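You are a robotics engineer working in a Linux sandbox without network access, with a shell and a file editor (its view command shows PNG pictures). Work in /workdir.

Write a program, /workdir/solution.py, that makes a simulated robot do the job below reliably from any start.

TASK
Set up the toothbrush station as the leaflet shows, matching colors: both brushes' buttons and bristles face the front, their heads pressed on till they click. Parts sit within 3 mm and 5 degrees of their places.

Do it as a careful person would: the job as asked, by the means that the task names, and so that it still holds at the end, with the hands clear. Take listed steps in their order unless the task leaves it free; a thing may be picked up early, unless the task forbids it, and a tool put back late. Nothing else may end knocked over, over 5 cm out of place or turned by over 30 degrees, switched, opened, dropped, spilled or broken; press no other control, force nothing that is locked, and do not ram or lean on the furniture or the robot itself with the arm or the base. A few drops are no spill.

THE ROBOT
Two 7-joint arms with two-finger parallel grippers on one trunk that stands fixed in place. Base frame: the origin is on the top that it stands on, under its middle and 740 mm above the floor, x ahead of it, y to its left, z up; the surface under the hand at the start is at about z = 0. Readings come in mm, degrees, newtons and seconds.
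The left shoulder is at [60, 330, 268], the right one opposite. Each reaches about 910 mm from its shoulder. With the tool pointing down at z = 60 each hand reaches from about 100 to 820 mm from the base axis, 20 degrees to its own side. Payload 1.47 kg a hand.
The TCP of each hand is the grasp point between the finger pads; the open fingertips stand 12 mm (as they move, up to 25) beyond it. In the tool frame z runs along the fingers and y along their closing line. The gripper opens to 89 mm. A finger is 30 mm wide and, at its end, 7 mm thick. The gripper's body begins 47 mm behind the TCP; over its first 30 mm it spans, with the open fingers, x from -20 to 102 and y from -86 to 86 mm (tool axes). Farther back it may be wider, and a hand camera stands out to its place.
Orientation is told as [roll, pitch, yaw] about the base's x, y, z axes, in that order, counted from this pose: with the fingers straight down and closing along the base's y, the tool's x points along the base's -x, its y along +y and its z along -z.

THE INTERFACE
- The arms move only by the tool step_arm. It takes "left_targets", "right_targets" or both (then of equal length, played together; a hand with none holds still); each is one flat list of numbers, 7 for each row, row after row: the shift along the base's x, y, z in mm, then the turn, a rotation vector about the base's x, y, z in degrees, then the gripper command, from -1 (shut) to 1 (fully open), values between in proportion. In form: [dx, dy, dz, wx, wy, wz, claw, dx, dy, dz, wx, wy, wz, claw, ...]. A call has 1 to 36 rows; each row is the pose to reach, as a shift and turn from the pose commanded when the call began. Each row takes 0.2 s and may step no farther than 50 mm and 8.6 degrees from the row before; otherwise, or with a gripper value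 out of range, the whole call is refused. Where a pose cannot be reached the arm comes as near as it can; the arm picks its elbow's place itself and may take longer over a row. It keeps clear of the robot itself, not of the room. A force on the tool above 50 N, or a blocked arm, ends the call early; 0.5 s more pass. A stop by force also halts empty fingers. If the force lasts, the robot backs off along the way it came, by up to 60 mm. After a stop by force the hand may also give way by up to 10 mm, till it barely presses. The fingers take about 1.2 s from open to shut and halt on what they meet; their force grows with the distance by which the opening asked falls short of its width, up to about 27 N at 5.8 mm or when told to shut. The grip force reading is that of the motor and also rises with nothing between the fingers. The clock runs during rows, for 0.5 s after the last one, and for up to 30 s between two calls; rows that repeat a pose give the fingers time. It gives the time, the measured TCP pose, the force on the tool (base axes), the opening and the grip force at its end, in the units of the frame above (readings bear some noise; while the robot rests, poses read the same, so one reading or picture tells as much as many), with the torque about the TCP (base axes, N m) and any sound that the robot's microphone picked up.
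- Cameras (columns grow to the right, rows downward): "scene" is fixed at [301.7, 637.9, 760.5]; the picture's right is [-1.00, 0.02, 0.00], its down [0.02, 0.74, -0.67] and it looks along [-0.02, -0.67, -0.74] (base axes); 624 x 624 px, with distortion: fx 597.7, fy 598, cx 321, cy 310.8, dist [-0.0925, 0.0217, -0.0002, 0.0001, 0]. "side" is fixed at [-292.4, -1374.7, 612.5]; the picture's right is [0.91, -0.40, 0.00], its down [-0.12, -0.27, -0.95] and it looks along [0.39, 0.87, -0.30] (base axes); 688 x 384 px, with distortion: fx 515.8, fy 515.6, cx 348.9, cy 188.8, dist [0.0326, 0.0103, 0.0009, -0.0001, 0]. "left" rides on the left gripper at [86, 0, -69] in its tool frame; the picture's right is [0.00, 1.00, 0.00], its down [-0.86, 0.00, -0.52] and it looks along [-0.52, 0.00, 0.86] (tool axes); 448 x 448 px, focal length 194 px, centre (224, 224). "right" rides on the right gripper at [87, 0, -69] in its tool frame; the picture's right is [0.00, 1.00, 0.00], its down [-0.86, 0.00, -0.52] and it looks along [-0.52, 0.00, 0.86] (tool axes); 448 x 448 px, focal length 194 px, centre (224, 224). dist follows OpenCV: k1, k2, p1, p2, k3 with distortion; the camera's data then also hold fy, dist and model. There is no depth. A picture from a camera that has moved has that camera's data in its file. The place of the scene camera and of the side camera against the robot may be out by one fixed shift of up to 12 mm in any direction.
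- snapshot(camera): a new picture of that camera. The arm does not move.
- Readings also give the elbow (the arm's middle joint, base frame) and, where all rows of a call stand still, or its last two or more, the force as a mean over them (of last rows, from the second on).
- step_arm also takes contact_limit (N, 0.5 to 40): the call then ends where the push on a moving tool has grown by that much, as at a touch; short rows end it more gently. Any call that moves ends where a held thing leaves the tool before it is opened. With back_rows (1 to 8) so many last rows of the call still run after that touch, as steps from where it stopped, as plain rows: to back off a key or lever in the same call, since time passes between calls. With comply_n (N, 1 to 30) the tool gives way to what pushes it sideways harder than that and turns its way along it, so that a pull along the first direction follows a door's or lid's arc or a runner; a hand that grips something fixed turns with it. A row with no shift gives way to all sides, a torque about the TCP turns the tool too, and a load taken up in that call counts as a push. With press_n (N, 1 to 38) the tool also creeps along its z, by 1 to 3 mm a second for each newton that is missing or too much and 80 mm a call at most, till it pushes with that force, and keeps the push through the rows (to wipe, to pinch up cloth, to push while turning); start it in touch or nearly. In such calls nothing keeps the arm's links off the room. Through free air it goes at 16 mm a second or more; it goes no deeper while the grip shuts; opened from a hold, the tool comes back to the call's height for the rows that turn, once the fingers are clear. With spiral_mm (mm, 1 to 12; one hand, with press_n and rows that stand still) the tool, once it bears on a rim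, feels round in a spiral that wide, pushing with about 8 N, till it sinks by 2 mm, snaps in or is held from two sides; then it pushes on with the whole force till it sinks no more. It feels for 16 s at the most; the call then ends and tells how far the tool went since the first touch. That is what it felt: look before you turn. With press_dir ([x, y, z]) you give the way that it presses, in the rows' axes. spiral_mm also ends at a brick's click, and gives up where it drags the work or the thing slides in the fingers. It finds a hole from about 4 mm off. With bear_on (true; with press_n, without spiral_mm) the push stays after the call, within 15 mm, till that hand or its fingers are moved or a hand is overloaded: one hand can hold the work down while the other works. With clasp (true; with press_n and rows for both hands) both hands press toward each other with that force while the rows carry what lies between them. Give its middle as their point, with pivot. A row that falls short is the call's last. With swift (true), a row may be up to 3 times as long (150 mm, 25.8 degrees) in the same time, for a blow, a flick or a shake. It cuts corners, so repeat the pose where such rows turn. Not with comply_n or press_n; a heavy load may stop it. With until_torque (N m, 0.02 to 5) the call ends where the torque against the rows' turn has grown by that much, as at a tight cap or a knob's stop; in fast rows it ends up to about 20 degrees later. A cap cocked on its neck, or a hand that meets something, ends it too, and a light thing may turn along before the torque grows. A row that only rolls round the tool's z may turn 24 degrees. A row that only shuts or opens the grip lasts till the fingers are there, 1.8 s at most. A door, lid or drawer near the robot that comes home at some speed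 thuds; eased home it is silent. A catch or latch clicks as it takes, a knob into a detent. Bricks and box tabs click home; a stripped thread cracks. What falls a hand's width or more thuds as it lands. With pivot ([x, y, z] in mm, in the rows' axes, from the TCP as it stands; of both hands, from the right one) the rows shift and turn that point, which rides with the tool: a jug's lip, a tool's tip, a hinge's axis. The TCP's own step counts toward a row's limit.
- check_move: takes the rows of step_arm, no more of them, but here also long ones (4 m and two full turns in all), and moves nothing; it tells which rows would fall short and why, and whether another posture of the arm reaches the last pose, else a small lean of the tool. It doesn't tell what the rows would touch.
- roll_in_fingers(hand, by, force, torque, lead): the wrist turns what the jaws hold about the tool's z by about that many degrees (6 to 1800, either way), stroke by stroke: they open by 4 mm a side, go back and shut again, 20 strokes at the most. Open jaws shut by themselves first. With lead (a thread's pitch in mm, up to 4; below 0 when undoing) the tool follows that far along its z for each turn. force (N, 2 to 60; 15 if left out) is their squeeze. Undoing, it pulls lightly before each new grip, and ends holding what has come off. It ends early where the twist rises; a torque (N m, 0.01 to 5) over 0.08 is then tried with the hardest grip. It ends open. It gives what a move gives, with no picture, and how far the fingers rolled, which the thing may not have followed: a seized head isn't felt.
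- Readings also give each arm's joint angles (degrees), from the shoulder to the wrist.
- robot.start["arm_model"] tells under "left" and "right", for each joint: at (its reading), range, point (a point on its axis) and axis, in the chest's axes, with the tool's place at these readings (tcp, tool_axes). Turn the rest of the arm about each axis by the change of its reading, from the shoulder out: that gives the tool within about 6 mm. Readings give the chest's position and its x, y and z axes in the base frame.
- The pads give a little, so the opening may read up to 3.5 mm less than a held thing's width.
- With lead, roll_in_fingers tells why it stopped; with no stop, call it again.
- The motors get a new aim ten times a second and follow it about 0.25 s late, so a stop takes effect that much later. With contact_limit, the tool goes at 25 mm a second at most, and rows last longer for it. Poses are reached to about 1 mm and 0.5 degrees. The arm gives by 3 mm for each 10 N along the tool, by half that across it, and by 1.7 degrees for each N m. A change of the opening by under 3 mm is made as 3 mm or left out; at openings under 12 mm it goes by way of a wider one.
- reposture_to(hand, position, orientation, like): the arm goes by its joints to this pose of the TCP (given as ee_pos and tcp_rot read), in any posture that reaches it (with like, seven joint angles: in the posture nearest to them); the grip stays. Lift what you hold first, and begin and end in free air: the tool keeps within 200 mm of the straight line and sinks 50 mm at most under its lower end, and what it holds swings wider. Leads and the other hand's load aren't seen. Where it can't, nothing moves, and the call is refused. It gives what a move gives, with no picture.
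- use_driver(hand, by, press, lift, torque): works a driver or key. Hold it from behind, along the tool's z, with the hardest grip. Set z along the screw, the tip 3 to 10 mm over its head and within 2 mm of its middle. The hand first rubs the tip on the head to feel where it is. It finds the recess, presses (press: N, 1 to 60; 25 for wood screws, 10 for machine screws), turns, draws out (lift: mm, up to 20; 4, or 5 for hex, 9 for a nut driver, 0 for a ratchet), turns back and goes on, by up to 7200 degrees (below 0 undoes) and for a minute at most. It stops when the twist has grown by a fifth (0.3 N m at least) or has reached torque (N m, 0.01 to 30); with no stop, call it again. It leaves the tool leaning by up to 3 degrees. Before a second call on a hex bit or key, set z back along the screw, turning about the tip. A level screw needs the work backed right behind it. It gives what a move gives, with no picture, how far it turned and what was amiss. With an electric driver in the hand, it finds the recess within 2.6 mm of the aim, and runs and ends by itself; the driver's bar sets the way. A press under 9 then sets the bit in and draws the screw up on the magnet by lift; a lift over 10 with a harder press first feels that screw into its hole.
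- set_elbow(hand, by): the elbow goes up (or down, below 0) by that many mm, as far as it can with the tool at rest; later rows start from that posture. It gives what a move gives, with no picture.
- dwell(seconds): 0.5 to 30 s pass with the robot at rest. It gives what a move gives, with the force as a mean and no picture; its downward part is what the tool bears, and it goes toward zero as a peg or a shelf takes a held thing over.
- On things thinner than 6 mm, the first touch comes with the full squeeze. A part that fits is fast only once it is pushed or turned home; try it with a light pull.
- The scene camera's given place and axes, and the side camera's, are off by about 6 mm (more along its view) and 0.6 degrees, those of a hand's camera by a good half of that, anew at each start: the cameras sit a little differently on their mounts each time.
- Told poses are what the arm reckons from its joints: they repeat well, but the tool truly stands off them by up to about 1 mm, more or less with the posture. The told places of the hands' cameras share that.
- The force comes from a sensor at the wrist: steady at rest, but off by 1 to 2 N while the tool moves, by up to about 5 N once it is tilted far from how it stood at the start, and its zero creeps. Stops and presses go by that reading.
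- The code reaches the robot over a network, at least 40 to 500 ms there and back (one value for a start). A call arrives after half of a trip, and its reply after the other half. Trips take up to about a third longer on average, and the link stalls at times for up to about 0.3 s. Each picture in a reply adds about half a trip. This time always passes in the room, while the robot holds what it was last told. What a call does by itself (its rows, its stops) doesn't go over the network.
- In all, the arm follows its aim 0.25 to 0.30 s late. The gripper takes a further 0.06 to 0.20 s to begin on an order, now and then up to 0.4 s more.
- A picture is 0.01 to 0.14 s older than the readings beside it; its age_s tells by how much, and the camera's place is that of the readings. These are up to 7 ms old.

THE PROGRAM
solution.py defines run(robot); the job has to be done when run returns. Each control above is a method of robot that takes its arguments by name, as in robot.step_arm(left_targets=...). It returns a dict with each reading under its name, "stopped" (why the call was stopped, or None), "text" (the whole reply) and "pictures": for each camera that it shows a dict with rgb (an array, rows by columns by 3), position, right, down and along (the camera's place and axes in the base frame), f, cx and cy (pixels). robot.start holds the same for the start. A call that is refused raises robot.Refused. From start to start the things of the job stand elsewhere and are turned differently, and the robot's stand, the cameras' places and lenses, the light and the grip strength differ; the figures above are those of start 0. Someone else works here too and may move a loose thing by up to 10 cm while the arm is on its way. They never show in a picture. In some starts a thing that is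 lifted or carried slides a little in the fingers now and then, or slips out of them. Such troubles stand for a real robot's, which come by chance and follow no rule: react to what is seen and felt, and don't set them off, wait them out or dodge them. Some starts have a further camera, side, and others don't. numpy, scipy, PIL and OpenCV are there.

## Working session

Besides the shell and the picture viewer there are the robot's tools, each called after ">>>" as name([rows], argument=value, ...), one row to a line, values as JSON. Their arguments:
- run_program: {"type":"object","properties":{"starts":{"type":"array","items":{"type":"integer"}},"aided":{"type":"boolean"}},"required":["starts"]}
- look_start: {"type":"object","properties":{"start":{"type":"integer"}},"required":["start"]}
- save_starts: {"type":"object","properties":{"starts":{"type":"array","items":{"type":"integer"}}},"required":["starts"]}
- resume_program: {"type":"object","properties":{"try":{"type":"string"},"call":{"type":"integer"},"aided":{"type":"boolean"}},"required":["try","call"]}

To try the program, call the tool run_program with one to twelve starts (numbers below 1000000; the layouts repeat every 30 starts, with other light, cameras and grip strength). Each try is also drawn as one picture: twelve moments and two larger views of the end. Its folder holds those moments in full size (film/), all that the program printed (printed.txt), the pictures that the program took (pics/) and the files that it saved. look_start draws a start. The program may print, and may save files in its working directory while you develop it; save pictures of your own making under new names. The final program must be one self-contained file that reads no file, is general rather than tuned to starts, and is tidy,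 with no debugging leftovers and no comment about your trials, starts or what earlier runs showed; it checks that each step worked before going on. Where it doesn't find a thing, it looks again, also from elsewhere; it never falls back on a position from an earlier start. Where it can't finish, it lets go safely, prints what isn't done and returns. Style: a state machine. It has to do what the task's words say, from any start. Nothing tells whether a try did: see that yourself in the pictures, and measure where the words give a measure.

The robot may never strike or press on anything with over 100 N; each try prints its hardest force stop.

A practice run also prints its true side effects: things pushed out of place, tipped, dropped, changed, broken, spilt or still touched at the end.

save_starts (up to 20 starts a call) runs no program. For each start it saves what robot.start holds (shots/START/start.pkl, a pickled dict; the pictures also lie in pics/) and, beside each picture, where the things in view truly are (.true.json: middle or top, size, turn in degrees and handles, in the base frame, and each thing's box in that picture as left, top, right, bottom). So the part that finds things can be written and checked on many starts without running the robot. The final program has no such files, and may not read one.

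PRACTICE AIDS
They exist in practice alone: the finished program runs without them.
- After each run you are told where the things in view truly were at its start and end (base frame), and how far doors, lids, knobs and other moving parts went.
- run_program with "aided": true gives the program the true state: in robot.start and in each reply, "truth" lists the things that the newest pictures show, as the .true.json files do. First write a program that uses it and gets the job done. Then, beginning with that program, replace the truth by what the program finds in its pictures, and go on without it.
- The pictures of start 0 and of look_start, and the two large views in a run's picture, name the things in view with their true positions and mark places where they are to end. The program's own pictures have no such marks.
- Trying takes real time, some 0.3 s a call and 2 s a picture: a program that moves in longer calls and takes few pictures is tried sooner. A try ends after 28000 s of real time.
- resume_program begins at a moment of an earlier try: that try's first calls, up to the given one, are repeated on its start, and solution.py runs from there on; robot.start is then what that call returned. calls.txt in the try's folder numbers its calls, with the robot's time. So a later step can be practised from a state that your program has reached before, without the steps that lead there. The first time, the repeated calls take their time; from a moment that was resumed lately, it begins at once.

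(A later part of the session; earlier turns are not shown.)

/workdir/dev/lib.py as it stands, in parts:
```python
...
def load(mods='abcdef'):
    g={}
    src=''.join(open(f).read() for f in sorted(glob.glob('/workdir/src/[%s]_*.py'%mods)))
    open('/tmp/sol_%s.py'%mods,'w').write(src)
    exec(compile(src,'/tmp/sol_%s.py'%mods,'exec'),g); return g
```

```bash
cd /workdir; cat dev/meas.py; cat dev/lib.py; cat dev/lay.py; cat dev/base.py; cat dev/t1.py; cat dev/mont.py
```

```text
"""Offline bundle adjustment of part dimensions + camera mounts."""
import sys,pickle
exec(open('/workdir/src/a_geom.py').read())
COLOURS = {
    "board": (0, 0, 0), "table": (0.25, 0.16, 0.03), "white": (0.1, 0.16, 0.09), "grey": (-0.6, 0.13, 0.14),
    "black": (-1.8, 0.13, 0.13), "steel": (-0.5, 0.13, 0.09), "glass": (-0.25, 0.0, 0.11),
    "red": (-0.85, 1.05, -0.03), "orange": (-0.5, 0.62, -0.57), "blue": (-0.85, -0.32, 0.6),
    "pink": (-0.55, 0.69, 0.31), "green": (-0.55, -0.36, -0.46), "yellow": (-0.25, 0.3, -0.78),
}
MAT=list(COLOURS); PAL=np.array([COLOURS[m] for m in MAT])
def feat(rgb):
    log=np.log(np.maximum(rgb,0)+10.); return np.stack([log.mean(-1),log[...,0]-log[...,1],log[...,2]-log[...,1]],-1)
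def tipz(gap): return 12+np.sqrt(55**2-(35.465-(88.8-gap)/2)**2)-42.04
class V:
    def __init__(s,rec,key):
        h,tag,p,rd=rec[:4]; s.h=h; s.tag=tag; s.key=key+h[0]; s.rgb=p['rgb'].astype(np.float32); s.f=p['f']; s.c=np.array([p['cx'],p['cy']])-.5
        s.told=pose(p['position']); s.told[:3,:3]=Rotation.from_matrix(np.array([p['right'],p['down'],p['along']]).T).as_matrix()
        r=rd[h+'_tcp_rot']; s.tool=tool_pose(rd[h+'_ee_pos'],r[2],r[1],r[0]); s.gap=rd[h+'_finger_gap']; s.rel=inverse(s.tool)@s.told
    def cam(s,P,sway=True):
        m=[P.get(f'm{s.key}{i}',0) for i in range(6)]; w=[P.get(f'w{s.id}_{i}',0) if sway else 0 for i in range(6)]
        return pose(w[:3])@s.told@pose(m[:3],m[3:])@pose(turn=w[3:])
    def proj(s,C,pts):
        l=apply(inverse(C),pts); return s.c+s.f*l[...,:2]/np.maximum(l[...,2:],1)
    def rays(s,C,px):
        return unit(np.concatenate([(px-s.c)/s.f,np.ones_like(px[...,:1])],-1))@C[:3,:3].T
    def sample(s,px):
        fl=px.reshape(len(px),-1,2).astype(np.float32)
        return cv2.remap(s.rgb,fl[...,0],fl[...,1],cv2.INTER_CUBIC,borderMode=cv2.BORDER_REPLICATE).reshape(px.shape[:-1]+(3,))
def edges(v,C,solids,nfit,reach,creases=False,bg=None):
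    """solids: list of (solid,pose). returns idx list, normals, targets"""
    eye=C[:3,3]; P=[];T=[];ID=[]
    for k,(s,p) in enumerate(solids[:nfit]):
        m=np.flatnonzero(s.outline(apply(inverse(p),eye))); P.append(apply(p,s.points[m])); T.append(s.spans[m]@p[:3,:3].T); ID.append(np.stack([np.full(len(m),k),m],1))
    P=np.vstack(P);T=np.vstack(T);ID=np.vstack(ID)
    u=v.proj(C,P); t=v.proj(C,P+T*.5)-v.proj(C,P-T*.5); L=np.linalg.norm(t,axis=1); t=unit(t); n=np.stack([-t[:,1],t[:,0]],1)
    ok=(u>5).all(1)&(u<442).all(1)&(L>.2)&(u[:,1]<345)
    P,ID,u,t,n,L=[a[ok] for a in(P,ID,u,t,n,L)]
    if not len(P): return None
    px=np.concatenate([u-.4*n,u+.4*n,u-1.8*n,u+1.8*n]); rays=v.rays(C,px); depth=np.full(len(px),np.inf); who=np.full(len(px),-1)
    for k,(s,p) in enumerate(solids):
        ip=inverse(p); d=s.hit(apply(ip,eye),rays@ip[:3,:3].T); b=d<depth; depth[b]=d[b]; who[b]=k
    mats=np.array([MAT.index(s.material) for s,_ in solids]+[0])[who]
    if bg is not None:
        g=eye+rays*((8-eye[2])/np.minimum(rays[:,2],-1e-3))[:,None]; off=(abs(g[:,0]-bg[0])>160)|(abs(g[:,1]-bg[1])>390); mats[(who<0)&off]=1
    depth=depth.reshape(4,-1); who=who.reshape(4,-1); mats=mats.reshape(4,-1); dist=np.linalg.norm(P-eye,axis=1)
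    ok=(who[:2]==ID[:,0]).any(0)&(depth[:2].min(0)>dist-np.where((who[:2]==ID[:,0]).all(0)|(who[:2]==ID[:,0])[depth[:2].argmin(0),np.arange(len(P))],1e9,2.5))
    ok&=(mats[0]==mats[2])&(mats[1]==mats[3])
    if not creases: ok&=mats[0]!=mats[1]
    else: ok&=(mats[0]!=mats[1])|(who[0]==who[1])|(abs(depth[0]-depth[1])>2)
    ID,u,t,n,L=[a[ok] for a in(ID,u,t,n,L)]; exp=(PAL[mats[1]]-PAL[mats[0]])[ok]
    if not len(u): return None
    offs=np.arange(-reach-1,reach+1.01,.25)
    prof=np.mean([v.sample(u[:,None]+offs[None,:,None]*n[:,None]+k*t[:,None]) for k in(-.8,0,.8)],0)
    F=feat(prof); g=F[:,8:]-F[:,:-8]; o=offs[4:-4]
    ch=np.linalg.norm(exp[:,1:],axis=1); dirn=exp[:,1:]/np.maximum(ch,.08)[:,None]
    sc=(g[...,1:]*dirn[:,None]).sum(-1)+np.where(abs(exp[:,:1])>.65,.5*g[...,0]*np.sign(exp[:,:1]),.2*abs(g[...,0]))
    best=(sc*np.exp(-.5*(o/reach)**2)).argmax(1); i=np.arange(len(u)); strength=sc[i,best]
    d=prof[i,best+8]-prof[i,best]; line=(prof*unit(d)[:,None]).sum(-1); gr=np.maximum(line[:,4:]-line[:,:-4],0); og=offs[2:-2]; c=o[best]
    for _ in range(4):
        w=gr**2*np.exp(-.5*((og-c[:,None])/1.0)**2); c=(w*og).sum(1)/np.maximum(w.sum(1),1e-9)
    wt=np.minimum(L,3)*np.clip((strength-.02)/.06,0,1)
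    return ID,n,u+c[:,None]*n,wt,u
def bundle(views,P,sig,scene,reaches=(6,4,3,2,1.5),creases=False,bg=None,verbose=True):
    """scene(P,v)-> list of (builder name) ; sig: dict name->sigma"""
    P0=dict(P); names=list(sig)
    for n in names: P.setdefault(n,0); P0.setdefault(n,0)
    for reach in reaches:
        cache={}
        def build(Q,v,ref=None):
            return scene(Q,v)
        H=np.diag([1/sig[n]**2 for n in names]); b=np.array([(P0[n]-P[n])/sig[n]**2 for n in names]); rs=[]
        for v in views:
            sol,nfit,deps=scene(P,v); C=v.cam(P); e=edges(v,C,sol,nfit,reach,creases,bg); v.e=e
            if e is None: continue
            ID,n,tg,wt,u=e
            def res(Q):
                s2=scene(Q,v)[0]; pts=np.zeros((len(ID),3))
                for k in np.unique(ID[:,0]):
                    m=ID[:,0]==k; s,p=s2[k]
                    if len(s.points)!=len(sol[k][0].points) or (s.counts!=sol[k][0].counts).any(): s=Solid(s.rings,s.material,counts=sol[k][0].counts)
                    pts[m]=apply(p,s.points[ID[m,1]])
                return ((v.proj(v.cam(Q),pts)-tg)*n).sum(1)
            r=res(P); J=np.zeros((len(r),len(names)))
            for j,nm in enumerate(names):
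                if nm in deps or nm.startswith('m'+v.key) or nm.startswith(f'w{v.id}_'):
                    Q=dict(P); Q[nm]+=1e-3; J[:,j]=(res(Q)-r)/1e-3
            w=wt/(1+(r/(reach*.25))**2)**2/ (0.5**2)/3
            H+=J.T@(J*w[:,None]); b-=J.T@(w*r); rs.append(r[wt>.3]); v.r=r
        dx=np.linalg.solve(H,b)
        for nm,d in zip(names,dx): P[nm]+=d
        if verbose: print('reach',reach,'med |r|',round(np.median(abs(np.concatenate(rs))),3),len(np.concatenate(rs)))
    sd=np.sqrt(np.diag(np.linalg.inv(H)))
    return P,dict(zip(names,sd))
_S=Solid.__init__
def _init(self,rings,*a,**k): self.rings=np.array(rings,float); _S(self,rings,*a,**k)
Solid.__init__=_init
def draw(v,c=(224,175),h=(110,80),s=3):
    if c is None: c=np.round(np.median(v.e[4],0)).astype(int)
    x0=int(np.clip(c[0]-h[0],0,448-2*h[0])); y0=int(np.clip(c[1]-h[1],0,448-2*h[1]))
    im=cv2.resize(v.rgb[y0:y0+2*h[1],x0:x0+2*h[0],::-1].astype(np.uint8),None,fx=s,fy=s,interpolation=cv2.INTER_CUBIC)
    if v.e is not None:
        for u,r in zip(v.e[4],v.r):
            q=(u-[x0,y0]+.5)*s-.5; cv2.circle(im,tuple(np.round(q*4).astype(int)),4,(0,255,0) if abs(r)<.5 else (0,0,255),-1,cv2.LINE_AA,2)
    return np.ascontiguousarray(im[::-1,::-1])
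def sheet(ims,cols=3,out='/tmp/m.png'):
    while len(ims)%cols: ims.append(np.zeros_like(ims[0]))
    cv2.imwrite(out,np.vstack([np.hstack(ims[i:i+cols]) for i in range(0,len(ims),cols)]))
import functools
def memo(fn):
    c={}
    def g(P,keys,*a):
        k=(tuple(round(P[x],6) for x in keys),a)
        if k not in c:
            if len(c)>400: c.clear()
            c[k]=fn(P,*a)
        return c[k]
    return g
import sys,pickle,glob,json
def load(mods='abcdef'):
    g={}
    src=''.join(open(f).read() for f in sorted(glob.glob('/workdir/src/[%s]_*.py'%mods)))
    open('/tmp/sol_%s.py'%mods,'w').write(src)
    exec(compile(src,'/tmp/sol_%s.py'%mods,'exec'),g); return g
import json,glob,pickle
def layout(s):
    out={}
    for f in sorted(glob.glob(f'/workdir/shots/{s}/pics/*.true.json')):
        for t in json.load(open(f))['things']: out[t['name']]=t
    return out
if __name__=='__main__':
  for s in range(30):
    L=layout(s); g=lambda k:next((t for n,t in L.items() if k in n),None)
    b=g('station base')['centre']
    f=lambda t:'      ---      ' if t is None else f"({t['centre'][0]-b[0]:5.0f},{t['centre'][1]-b[1]:5.0f},t{t['tilt']:2.0f})"
    d=g('drawer')
    print(s,'base',b[:2],'cover',f(g('cover')),'timer',f(g('timer')),'cup',f(g('cup')),'drawer',f(d),None if d is None else round((d['yaw']+90+180)%360-180))
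  print(layout(0))
import numpy as np, cv2, time, pickle
from scipy.spatial.transform import Rotation as Rot
R0=np.diag([-1.,1.,-1.])
def rpy(r,p,y): return Rot.from_euler('xyz',[r,p,y],degrees=True).as_matrix()@R0
KEYS=None
class Arms:
    def __init__(s,robot,verbose=True):
        s.r=robot; s.last=robot.start; s.cmd={}; s.claw={}; s.data=[]; s.v=verbose
        for h in('left','right'):
            s.cmd[h]=s.meas(h); s.claw[h]=1.0
    def meas(s,h):
        return np.array(s.last[h+'_ee_pos'],float), rpy(*s.last[h+'_tcp_rot'])
    def move(s,h,p=None,R=None,claw=None,step=40,rstep=8,hold=0,gap=None,**kw):
        p0,Ra=s.cmd[h]
        p=p0 if p is None else np.array(p,float); R=Ra if R is None else R
        if gap is not None: claw=gap/44.4-1
        if claw is not None: s.claw[h]=claw
        w=Rot.from_matrix(R@Ra.T).as_rotvec(degrees=True); d=p-p0
        n=max(1,int(np.ceil(max(np.linalg.norm(d)/step,np.linalg.norm(w)/rstep))))
        rows=[]
        for i in list(range(1,n+1))+[n]*hold:
            rows+=list(d*i/n)+list(w*i/n)+[s.claw[h]]
        s.last=s.r.step_arm(**{h+'_targets':[float(x) for x in rows]},**kw)
        s.cmd[h]=(p,R)
        extra={k:v for k,v in s.last.items() if not(k.startswith(('left','right','chest')) or k in('text','pictures','truth','time_s','stopped'))}
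        if s.last['stopped'] or np.linalg.norm(s.meas(h)[0]-p)>3 or 'press_n' in kw:
            print('STOP/SHORT',s.last['stopped']); s.cmd[h]=s.meas(h)
        if s.v: print(h[0],'want',np.round(p,1),'got',s.last[h+'_ee_pos'],s.last[h+'_tcp_rot'],'F',s.last[h+'_contact_force'],'T',s.last[h+'_wrist_torque'],'gap',s.last[h+'_finger_gap'],s.last[h+'_finger_force'],'t',s.last['time_s'],extra or '')
        return s.last
    def by(s,h,d,**kw): return s.move(h,s.cmd[h][0]+np.array(d,float),**kw)
    def cam_at(s,h,c,R,**kw):
        return s.move(h,np.array(c)-R@np.array([86,0,-69.]),R,**kw)
    def look(s,h,t,dist,R,tag='',**kw):
        s.cam_at(h,np.array(t)-dist*(R@np.array([-0.64,0,0.77]))*0-dist*(R@np.array([-0.36,0,0.933])),R,**kw); return s.shot(h,tag)
    def shot(s,h,tag=''):
        r=s.r.snapshot(camera=h); p=r['pictures'][h]
        s.data.append((h,tag,p,{k:v for k,v in s.last.items() if k not in('pictures','truth')},r.get('truth')))
        return r
    def save(s): pickle.dump(s.data,open('data.pkl','wb'))
import sys; sys.path.insert(0,'/workdir/dev')
from lib import *; globals().update(load('abc'))
SHOW=np.array([(60,120,80),(200,180,120),(255,255,255),(110,110,130),(0,0,0),(170,170,170),(0,200,220),(120,70,30),(255,0,0),(255,130,0),(0,0,255),(255,100,200),(0,255,0),(255,255,0)],float)
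def cls(rgb):
    F=colour_features(cv2.GaussianBlur(rgb.astype(np.float32),(0,0),.7)); P=resemblance(F-board_colour(F)); return np.einsum('mij,mc->ijc',P,SHOW).astype(np.uint8)
if __name__=='__main__':
    ims=[]
    for f in sys.argv[1:]:
        rgb=cv2.imread(f)[...,::-1]; ims.append(np.vstack([rgb[:350][::-1,::-1],cls(rgb)[:350][::-1,::-1]]))
    n=4; cv2.imwrite('/tmp/m.png',np.vstack([np.hstack(ims[i:i+n]) for i in range(0,len(ims),n)])[...,::-1])
import sys,glob
from PIL import Image, ImageDraw
def mont(files,out='/tmp/m.png',cols=3,scale=1,rot=False,crop=None):
    ims=[]
    for f in files:
        m=Image.open(f).convert('RGB')
        if crop: m=m.crop(crop)
        if rot: m=m.rotate(180)
        m=m.resize((int(m.width*scale),int(m.height*scale)),Image.LANCZOS)
        ImageDraw.Draw(m).text((3,3),'/'.join(f.split('/')[-3:]),fill=(255,255,0))
        ims.append(m)
    w=max(m.width for m in ims);h=max(m.height for m in ims)
    W=Image.new('RGB',(w*cols,h*((len(ims)+cols-1)//cols)))
    for i,m in enumerate(ims): W.paste(m,(w*(i%cols),h*(i//cols)))
    W.save(out)
if __name__=='__main__':
    import argparse
    p=argparse.ArgumentParser(); p.add_argument('f',nargs='+'); p.add_argument('-c',type=int,default=3); p.add_argument('-s',type=float,default=1); p.add_argument('-r',action='store_true'); p.add_argument('-o',default='/tmp/m.png'); p.add_argument('-b',type=int,nargs=4)
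    a=p.parse_args(); mont(a.f,a.o,a.c,a.s,a.r,a.b)
```

View /workdir/start0/pics/000_scene.png

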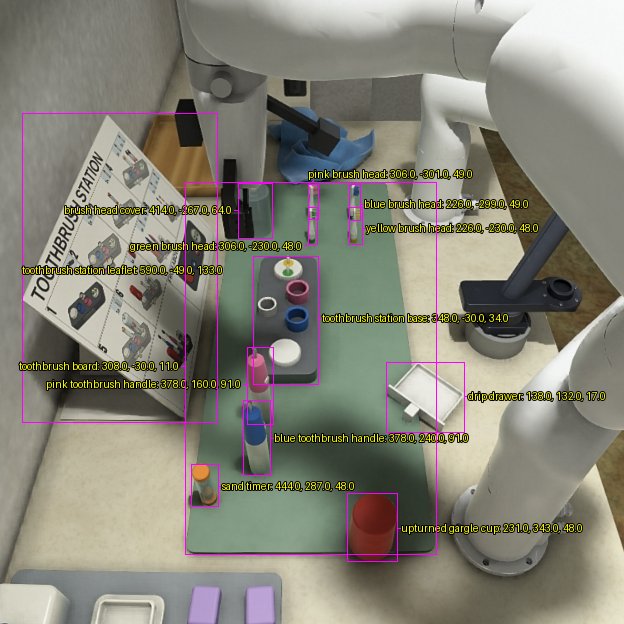

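```bash
cd /workdir; ls runs; ls runs/006_start0 runs/009_start9; ls shots/3 shots/3/pics; python3 dev/lay.py; python3 dev/mont.py shots/{0,1,2,3,4,5}/pics/*_left.png shots/{0,1,2,3,4,5}/pics/*_right.png -c 6 -r -s 0.7
```

```text
003_start0
004_start0
005_start0
006_start0
007_start2
008_start9
009_start9
010_start9
011_start9
012_start9
013_start9
014_start9
runs/006_start0:
calls.txt
data.pkl
film
film.png
pics
printed.txt
solution.py

runs/009_start9:
calls.txt
data.pkl
film
film.png
pics
printed.txt
solution.py
shots/3:
pics
start.pkl

shots/3/pics:
000_left.json
000_left.png
000_left.true.json
000_right.json
000_right.png
000_right.true.json
000_scene.json
000_scene.png
000_scene.true.json
000_side.json
000_side.png
000_side.true.json
0 base [348.0, -30.0] cover (   66, -237,t 0) timer (   96,  317,t 0) cup ( -117,  373,t 0) drawer ( -210,  162,t 7) -130
1 base [398.0, -30.0] cover (   12, -322,t 0) timer (  -61,  163,t 0) cup ( -131,  340,t 0) drawer ( -203,  221,t 8) 59
2 base [398.0, -30.0] cover (    1, -226,t 0) timer (   81,  238,t 0) cup ( -196,  286,t 0) drawer ( -146,  165,t 0) 0
3 base [398.0, 20.0] cover (   54, -210,t 0) timer (   34,  325,t 0) cup ( -186,  311,t 0) drawer ( -178,  169,t 0) 29
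4 base [398.0, 20.0] cover (    9, -316,t 0) timer (   80,  -38,t 0) cup ( -126,  314,t 0) drawer ( -167,  170,t 0) -133
5 base [398.0, -80.0] cover (   17, -183,t 0) timer (  -43,  198,t 0) cup ( -121,  328,t 0) drawer ( -230,  188,t 5) -149
6 base [398.0, -30.0] cover (    3, -234,t 0) timer (   69,  243,t 0) cup ( -214,  257,t15) drawer ( -199,  118,t 0) 173
7 base [348.0, 20.0] cover (   53, -277,t 0) timer (   57,  274,t 0) cup (  -81,  388,t 0) drawer ( -183,  113,t 0) -145
8 base [398.0, -80.0] cover (   79, -117,t 0) timer (   66,  221,t 0) cup ( -149,  294,t 0) drawer ( -240,  189,t 6) -168
9 base [398.0, 70.0] cover (   37, -198,t 0) timer (  -39,  171,t 0) cup ( -183,  279,t 0) drawer ( -146,  165,t 0) 0
10 base [348.0, 20.0] cover (   23, -312,t 0) timer (  -37,  173,t 0) cup ( -150,  318,t 0) drawer ( -209,  150,t 7) 150
11 base [398.0, 70.0] cover (   59, -217,t 0) timer (   98,   61,t 0) cup (  -87,  319,t 0) drawer ( -211,  177,t 7) 73
12 base [398.0, 70.0] cover (   71, -242,t 0) timer (   62,  -50,t 0) cup ( -154,  272,t 0) drawer ( -208,  159,t 9) 14
13 base [398.0, 70.0] cover (   52, -213,t 0) timer (  -64,  235,t 0) cup ( -101,  363,t 0) drawer ( -170,  163,t 0) -19
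14 base [398.0, -30.0] cover (   14, -318,t 0) timer (   93,   19,t 0) cup ( -171,  367,t 0) drawer ( -232,  204,t 6) 43
15 base [348.0, 20.0] cover (  113, -281,t 0) timer (   83,  283,t 0) cup ( -172,  288,t 0) drawer ( -166,  138,t 0) 52
16 base [398.0, -80.0] cover (   45, -194,t 0) timer (  -51,  261,t 0) cup ( -175,  345,t 0) drawer ( -227,  203,t 6) -5
17 base [348.0, 20.0] cover (    9, -303,t 0) timer (   67,   71,t 0) cup ( -187,  264,t 0) drawer ( -146,  165,t 0) 0
18 base [398.0, -30.0] cover (   62, -258,t 0) timer (  -62,  281,t 0) cup ( -257,  264,t92) drawer ( -177,  133,t 0) 173
19 base [348.0, 20.0] cover (   12, -176,t 0) timer (  -36,  256,t 0) cup (  -93,  321,t 0) drawer ( -149,  172,t 0) -98
20 base [398.0, 70.0] cover (   -1, -226,t 0) timer (  104,  234,t 0) cup (  -85,  346,t 0) drawer ( -187,  139,t 0) 39
21 base [398.0, -80.0] cover (   69, -191,t 0) timer (   86,  -51,t 0) cup ( -186,  327,t 0) drawer ( -205,  178,t 9) 29
22 base [348.0, 20.0] cover (   49, -203,t 0) timer (   67,   59,t 0) cup ( -158,  360,t 0) drawer ( -227,  174,t 5) 119
23 base [398.0, -30.0] cover (   41, -306,t 0) timer (   56,  268,t 0) cup (  -98,  341,t 0) drawer ( -221,  164,t 7) 89
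24 base [398.0, 70.0] cover (   91, -296,t 0) timer (   55,  237,t 0) cup ( -132,  372,t 0) drawer ( -180,  165,t 0) -124
25 base [398.0, -30.0] cover (   68, -248,t 0) timer (   71,  236,t 0) cup ( -120,  364,t 0) drawer ( -239,  185,t 5) 71
26 base [398.0, -80.0] cover (   27, -307,t 0) timer (  -62,  303,t 0) cup ( -131,  381,t 0) drawer ( -154,  225,t 0) -92
27 base [398.0, -30.0] cover (   -6, -298,t 0) timer (   58,  229,t 0) cup ( -157,  356,t 0) drawer ( -212,  201,t 7) 54
28 base [398.0, -30.0] cover (   59, -295,t 0) timer (   62,   77,t 0) cup (  -88,  289,t 0) drawer ( -206,  230,t 7) 125
29 base [398.0, -30.0] cover (   25, -312,t 0) timer (   68,   44,t 0) cup ( -121,  363,t 0) drawer ( -232,  224,t 5) 138
{'blue toothbrush handle': {'name': 'blue toothbrush handle', 'centre': [378.0, 240.0, 91.0], 'size': [28.0, 28.0, 165.0], 'yaw': -70.0, 'tilt': 0, 'foot_top_z': [8.0, 173.0], 'box': [333, 159, 341, 204]}, 'pink toothbrush handle': {'name': 'pink toothbrush handle', 'centre': [378.0, 160.0, 91.0], 'size': [28.0, 28.0, 165.0], 'yaw': -115.0, 'tilt': 0, 'foot_top_z': [8.0, 174.0], 'box': [342, 164, 350, 210]}, 'green brush head': {'name': 'green brush head', 'centre': [306.0, -230.0, 48.0], 'size': [14.0, 18.0, 78.0], 'yaw': -90.0, 'tilt': 0, 'foot_top_z': [9.0, 87.0], 'box': [375, 231, 381, 259]}, 'yellow brush head': {'name': 'yellow brush head', 'centre': [226.0, -230.0, 48.0], 'size': [14.0, 18.0, 78.0], 'yaw': -90.0, 'tilt': 0, 'foot_top_z': [9.0, 87.0], 'box': [348, 236, 355, 264]}, 'brush head cover': {'name': 'brush head cover', 'centre': [414.0, -267.0, 64.0], 'size': [58.0, 58.0, 110.0], 'yaw': 28.0, 'tilt': 0, 'foot_top_z': [9.0, 120.0], 'box': [409, 218, 431, 261]}, 'upturned gargle cup': {'name': 'upturned gargle cup', 'centre': [231.0, 343.0,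 48.0], 'size': [56.0, 56.0, 80.0], 'yaw': 135.0, 'tilt': 0, 'foot_top_z': [8.0, 88.0]}, 'sand timer': {'name': 'sand timer', 'centre': [444.0, 287.0, 48.0], 'size': [22.0, 22.0, 80.0], 'yaw': 100.0, 'tilt': 0, 'foot_top_z': [8.0, 88.0], 'box': [349, 176, 351, 198]}, 'drip drawer': {'name': 'drip drawer', 'centre': [138.0, 132.0, 17.0], 'size': [100.0, 96.0, 19.0], 'yaw': 140.0, 'tilt': 7, 'foot_top_z': [0.0, 34.0], 'box': [263, 212, 293, 230]}, 'blue brush head': {'name': 'blue brush head', 'centre': [226.0, -299.0, 49.0], 'size': [14.0, 18.0, 78.0], 'yaw': -110.0, 'tilt': 0, 'foot_top_z': [9.0, 88.0], 'box': [359, 246, 367, 275]}, 'pink brush head': {'name': 'pink brush head', 'centre': [306.0, -301.0, 49.0], 'size': [14.0, 18.0, 78.0], 'yaw': -65.0, 'tilt': 0, 'foot_top_z': [9.0, 88.0], 'box': [388, 240, 394, 269]}, 'toothbrush station base': {'name': 'toothbrush station base', 'centre': [348.0, -30.0, 34.0], 'size': [260.0, 100.0, 50.0], 'yaw': -90.0, 'tilt': 0, 'foot_top_z': [9.0, 59.0], 'box': [333, 208, 394, 248]}, 'toothbrush station leaflet': {'name': 'toothbrush station leaflet', 'centre': [590.0, -49.0, 133.0], 'size': [420.0, 193.0, 265.0], 'yaw': -90.0, 'tilt': 0, 'foot_top_z': [0.0, 265.0], 'box': [376, 131, 496, 253]}, 'toothbrush board': {'name': 'toothbrush board', 'centre': [308.0, -30.0, 11.0], 'size': [780.0, 320.0, 21.0], 'yaw': -90.0, 'tilt': 0, 'foot_top_z': [0.0, 23.0], 'box': [272, 192, 467, 304]}}
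```

View /tmp/m.png

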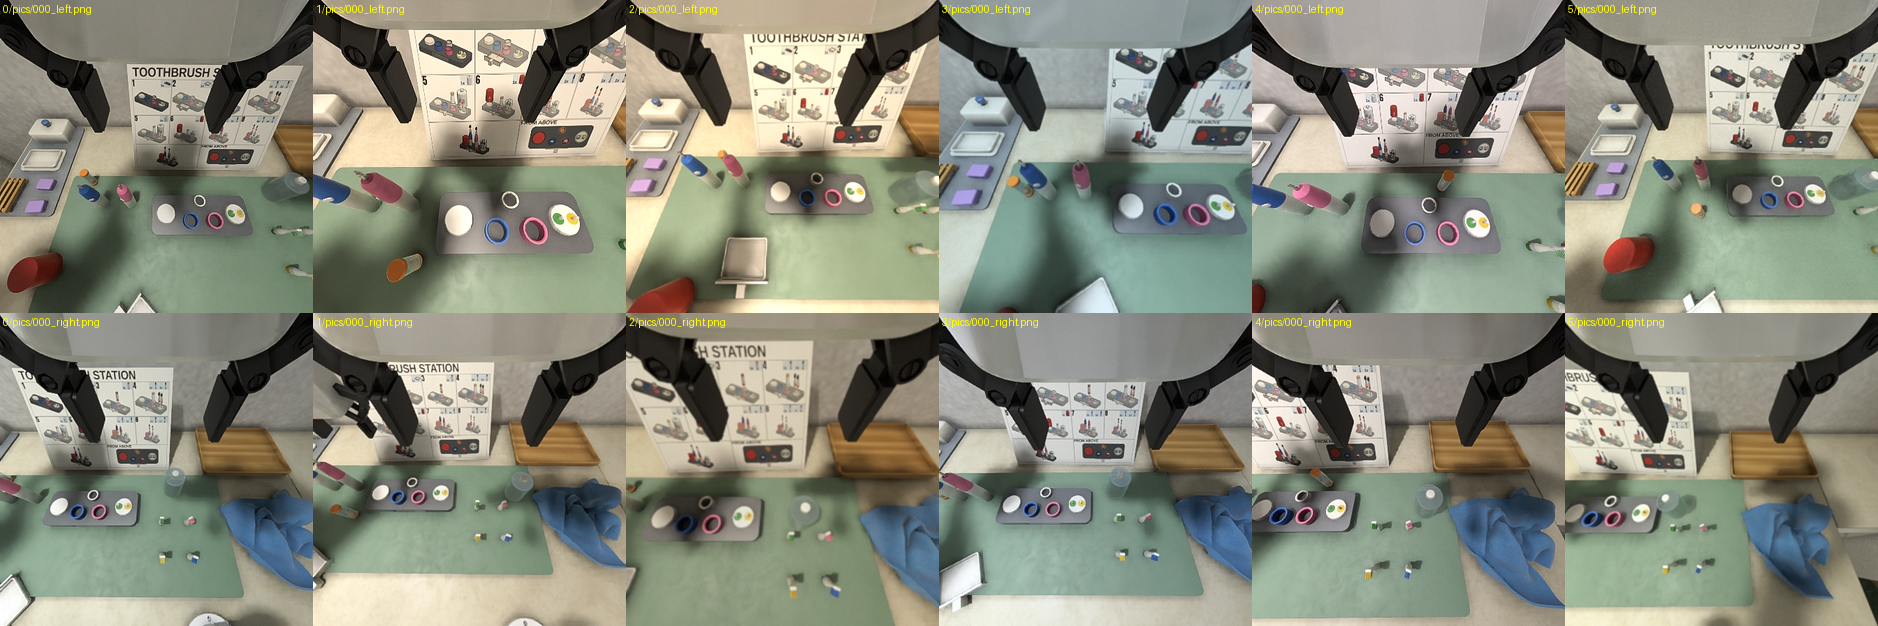

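```bash
cd /workdir; python3 - <<'E'
import pickle
for r in ['005_start0','006_start0','007_start2','008_start9','009_start9','010_start9']:
    d=pickle.load(open(f'runs/{r}/data.pkl','rb'))
    print(r,len(d))
    for i,x in enumerate(d):
        h=x[0]; print('  ',i,h[0],x[1],[round(v) for v in x[3][h+'_ee_pos']],[round(v) for v in x[3][h+'_tcp_rot']],x[3][h+'_finger_gap'], 'T' if len(x)>4 and x[4] else '', end=' |')
    print()
E
```

```text
005_start0 10
   0 r  [400, -94, 365] [-1, 70, -91] 88.8  |   1 r  [400, -95, 366] [0, 70, -91] 88.8  |   2 l  [400, 119, 330] [0, 0, 0] 0.0  |   3 r  [400, -95, 366] [0, 70, -91] 88.8  |   4 r  [400, -95, 366] [0, 70, -91] 88.8  |   5 l  [400, 120, 330] [0, 0, 90] 30.9  |   6 r  [400, -95, 366] [0, 70, -91] 88.8  |   7 l  [400, 120, 330] [0, 0, 90] 61.9  |   8 r  [400, -95, 366] [0, 70, -91] 88.8  |   9 l  [400, 120, 330] [0, 0, 90] 88.8  |
006_start0 42
   0 r base [341, -30, 214] [0, 0, 0] 88.8  |   1 r base [366, -30, 148] [0, 0, 0] 88.8  |   2 r base [410, -29, 141] [0, 25, 0] 88.8  |   3 r base [318, -30, 145] [0, -25, 0] 88.8  |   4 r base [360, -22, 158] [0, 0, 30] 88.8  |   5 r base [358, -40, 157] [0, 0, -45] 88.8  |   6 r base [348, -41, 167] [0, 0, -90] 88.8  |   7 r base [328, -50, 182] [0, 10, -135] 88.8  |   8 r base [295, -30, 175] [0, 20, 180] 88.8  |   9 r base [310, -68, 175] [0, 20, -135] 88.8  |   10 r base [344, -24, 214] [0, 0, -60] 88.8  |   11 r slot [291, -30, 127] [0, -28, 0] 88.8  |   12 r pegs [333, -123, 141] [0, -25, 0] 88.8  |   13 r pegs [377, -122, 130] [0, 0, 0] 88.8  |   14 r heads [329, -265, 154] [0, 0, 0] 88.8  |   15 r heads [296, -265, 156] [0, -20, 0] 88.8  |   16 r heads [293, -252, 165] [0, -25, -45] 88.8  |   17 r heads [306, -207, 160] [0, -30, -90] 88.8  |   18 r cover [435, -267, 199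] [0, 0, 0] 88.8  |   19 r cover [375, -267, 182] [0, -30, 0] 88.8  |   20 r cover [404, -249, 187] [0, -20, -60] 88.8  |   21 l base [340, -30, 214] [0, 0, 0] 88.8  |   22 l base [367, -30, 150] [0, 0, 0] 88.8  |   23 l base [410, -30, 140] [0, 25, 0] 88.8  |   24 l base [318, -30, 146] [0, -25, 0] 88.8  |   25 l base [360, -38, 157] [0, 0, -30] 88.8  |   26 l base [358, -20, 158] [0, 0, 45] 88.8  |   27 l base [348, -38, 214] [0, 0, 90] 88.8  |   28 l base [331, -15, 212] [0, 10, 135] 88.8  |   29 l base [296, -30, 206] [0, 20, -180] 88.8  |   30 l base [311, 7, 205] [0, 20, 135] 88.8  |   31 l base [340, -43, 231] [0, 0, 60] 88.8  |   32 l handles [388, 200, 257] [0, 0, 0] 88.8  |   33 l handles [362, 160, 242] [0, -25, 0] 88.8  |   34 l handles [351, 132, 232] [0, -30, 45] 88.8  |   35 l timer [433, 311, 160] [0, -15, -10] 88.8  |   36 l cup [269, 304, 187] [0, 0, 30] 88.8  |   37 l cup [231, 315, 175] [0, -20, 90] 88.8  |   38 l drawer [150, 154, 110] [0, 0, 60] 88.8  |   39 l drawer [126, 153, 110] [0, 0, 120] 88.8  |   40 l drawer [145, 129, 113] [0, -20, 160] 88.8  |   41 l drawer [150, 141, 112] [0, -25, -140] 88.8  |
007_start2 19
   0 l drawer [206, 135, 120] [0, 0, 0] 40.3 T |   1 l drawer [206, 135, 36] [0, 0, 0] 16.1 T |   2 l drawer [206, 135, 66] [0, 0, 0] 16.1 T |   3 l drawer [246, -31, 40] [0, 0, 0] 16.1 T |   4 l drawer [254, -29, 40] [0, 0, 0] 16.1 T |   5 l drawer [254, -29, 40] [0, 0, 0] 16.1 T |   6 l drawer [233, -30, 120] [0, 0, 0] 30.0 T |   7 r green [357, -231, 130] [0, 0, 0] 30.0 T |   8 r green [358, -230, 129] [0, 0, 0] 0.0 T |   9 r green [358, -230, 153] [0, 0, 0] 0.0 T |   10 r green [398, -110, 150] [0, 0, 0] 0.0 T |   11 r green [398, -110, 126] [0, 0, 0] 0.0 T |   12 r green [398, -110, 166] [0, 0, 0] 14.9 T |   13 r yellow [278, -230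, 130] [0, 0, 0] 30.0 T |   14 r yellow [278, -230, 97] [0, 0, 0] 10.8 T |   15 r yellow [278, -230, 122] [0, 0, 0] 10.8 T |   16 r yellow [398, -133, 150] [0, 0, 0] 10.8 T |   17 r yellow [399, -134, 131] [0, 0, 0] 10.8 T |   18 r yellow [398, -134, 170] [0, 0, 0] 14.9 T |
008_start9 9
   0 l drawer [206, 235, 120] [0, 0, 0] 39.9 T |   1 l drawer [206, 235, 36] [0, 0, 0] 16.0 T |   2 l drawer [206, 235, 66] [0, 0, 0] 16.0 T |   3 l drawer [241, 69, 43] [0, 0, 0] 16.0 T |   4 l drawer [272, 70, 42] [0, 0, 0] 16.0 T |   5 l drawer [272, 71, 43] [0, 0, 0] 16.0 T |   6 l drawer [326, 70, 42] [0, 0, 0] 16.0 T |   7 l drawer [306, 71, 123] [0, 0, 0] 30.0 T |   8 l drawer [250, 70, 140] [0, -20, 0] 30.0 T |
009_start9 24
   0 l timer [299, 240, 218] [0, -25, 0] 39.9 T |   1 l timer [359, 241, 95] [0, 0, 0] 39.9 T |   2 l timer [359, 241, 95] [0, 0, 0] 21.6 T |   3 l timer [359, 241, 200] [0, 0, 0] 21.6 T |   4 l timer [429, 70, 139] [0, 0, 0] 21.6 T |   5 l timer [429, 70, 122] [0, 0, 0] 21.6 T |   6 l timer [428, 70, 182] [0, 0, 0] 34.4 T |   7 r green [358, -130, 130] [0, 0, 0] 23.9 T |   8 r green [358, -130, 99] [0, 0, 0] 10.7 T |   9 r green [398, -10, 153] [0, 0, 0] 10.7 T |   10 r green [398, -9, 133] [0, 0, 0] 10.7 T |   11 r green [398, -9, 172] [0, 0, 0] 15.1 T |   12 r yellow [278, -131, 129] [0, 0, 0] 23.9 T |   13 r yellow [278, -131, 99] [0, 0, 0] 11.1 T |   14 r yellow [398, -34, 152] [0, 0, 0] 11.1 T |   15 r yellow [399, -34, 139] [0, 0, 0] 10.7 T |   16 r yellow [398, -34, 179] [0, 0, 0] 15.1 T |   17 r cover [435, -128, 150] [0, 0, 0] 34.0 T |   18 r cover [435, -128, 131] [0, 0, 0] 17.6 T |   19 r cover [434, -129, 260] [0, 0, 0] 17.6 T |   20 r cover [398, -22, 261] [0, 0, 0] 17.6 T |   21 r cover [398, -22, 175] [0, 0, 0] 17.6 T |   22 r cover [398, -22,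 156] [0, 0, 0] 17.6 T |   23 r cover [398, -22, 216] [0, 0, 0] 29.6 T |
010_start9 33
   0 l cup [215, 349, 140] [0, 15, 0] 74.8 T |   1 l cup [215, 349, 80] [0, 15, 0] 54.0 T |   2 l cup [225, 349, 200] [0, 15, 0] 54.0 T |   3 l cup [398, 162, 120] [0, 15, 0] 54.0 T |   4 l cup [398, 162, 107] [0, 15, 0] 54.0 T |   5 l cup [398, 162, 167] [0, 15, 0] 65.9 T |   6 l pink t [427, 260, 205] [0, 0, -25] 39.9 T |   7 l pink t [427, 259, 148] [0, 0, -25] 24.4 T |   8 l pink t [427, 259, 300] [0, 0, -25] 24.4 T |   9 l pink t [380, 40, 203] [0, 0, 0] 24.4 T |   10 l pink t [380, 40, 175] [0, 0, 0] 24.4 T |   11 l pink t [380, 40, 244] [0, 0, 0] 35.7 T |   12 l blue t [428, 339, 206] [0, 0, 20] 39.7 T |   13 l blue t [428, 340, 148] [0, 0, 20] 24.4 T |   14 l blue t [427, 340, 300] [0, 0, 20] 24.4 T |   15 l blue t [379, 100, 203] [0, 0, 0] 24.4 T |   16 l blue t [380, 100, 174] [0, 0, 0] 24.4 T |   17 l blue t [380, 100, 244] [0, 0, 0] 35.7 T |   18 r pink b [358, -200, 130] [0, 0, 25] 23.5 T |   19 r pink b [359, -200, 89] [0, 0, 25] 11.1 T |   20 r pink [380, 40, 284] [0, 0, 0] 11.1 T |   21 r pink [380, 40, 274] [0, 0, 0] 11.1 T |   22 r pink [380, 40, 271] [0, 0, 0] 11.1 T |   23 r pink [382, 41, 257] [1, -1, 0] 10.7 T |   24 r pink [378, 38, 274] [0, 0, 0] 21.6 T |   25 r blue b [278, -201, 130] [0, 0, -20] 24.8 T |   26 r blue b [278, -200, 89] [0, 0, -20] 10.7 T |   27 r blue [380, 100, 285] [0, 0, 0] 10.7 T |   28 r blue [381, 100, 273] [0, 0, 0] 10.7 T |   29 r blue [381, 100, 271] [0, 0, 0] 10.7 T |   30 r blue [382, 102, 257] [1, -1, 0] 10.7 T |   31 r blue [378, 98, 274] [0, 0, 0] 21.6 T |   32 r  [230, 70, 260] [0, -45, 0] 88.0 T |
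```

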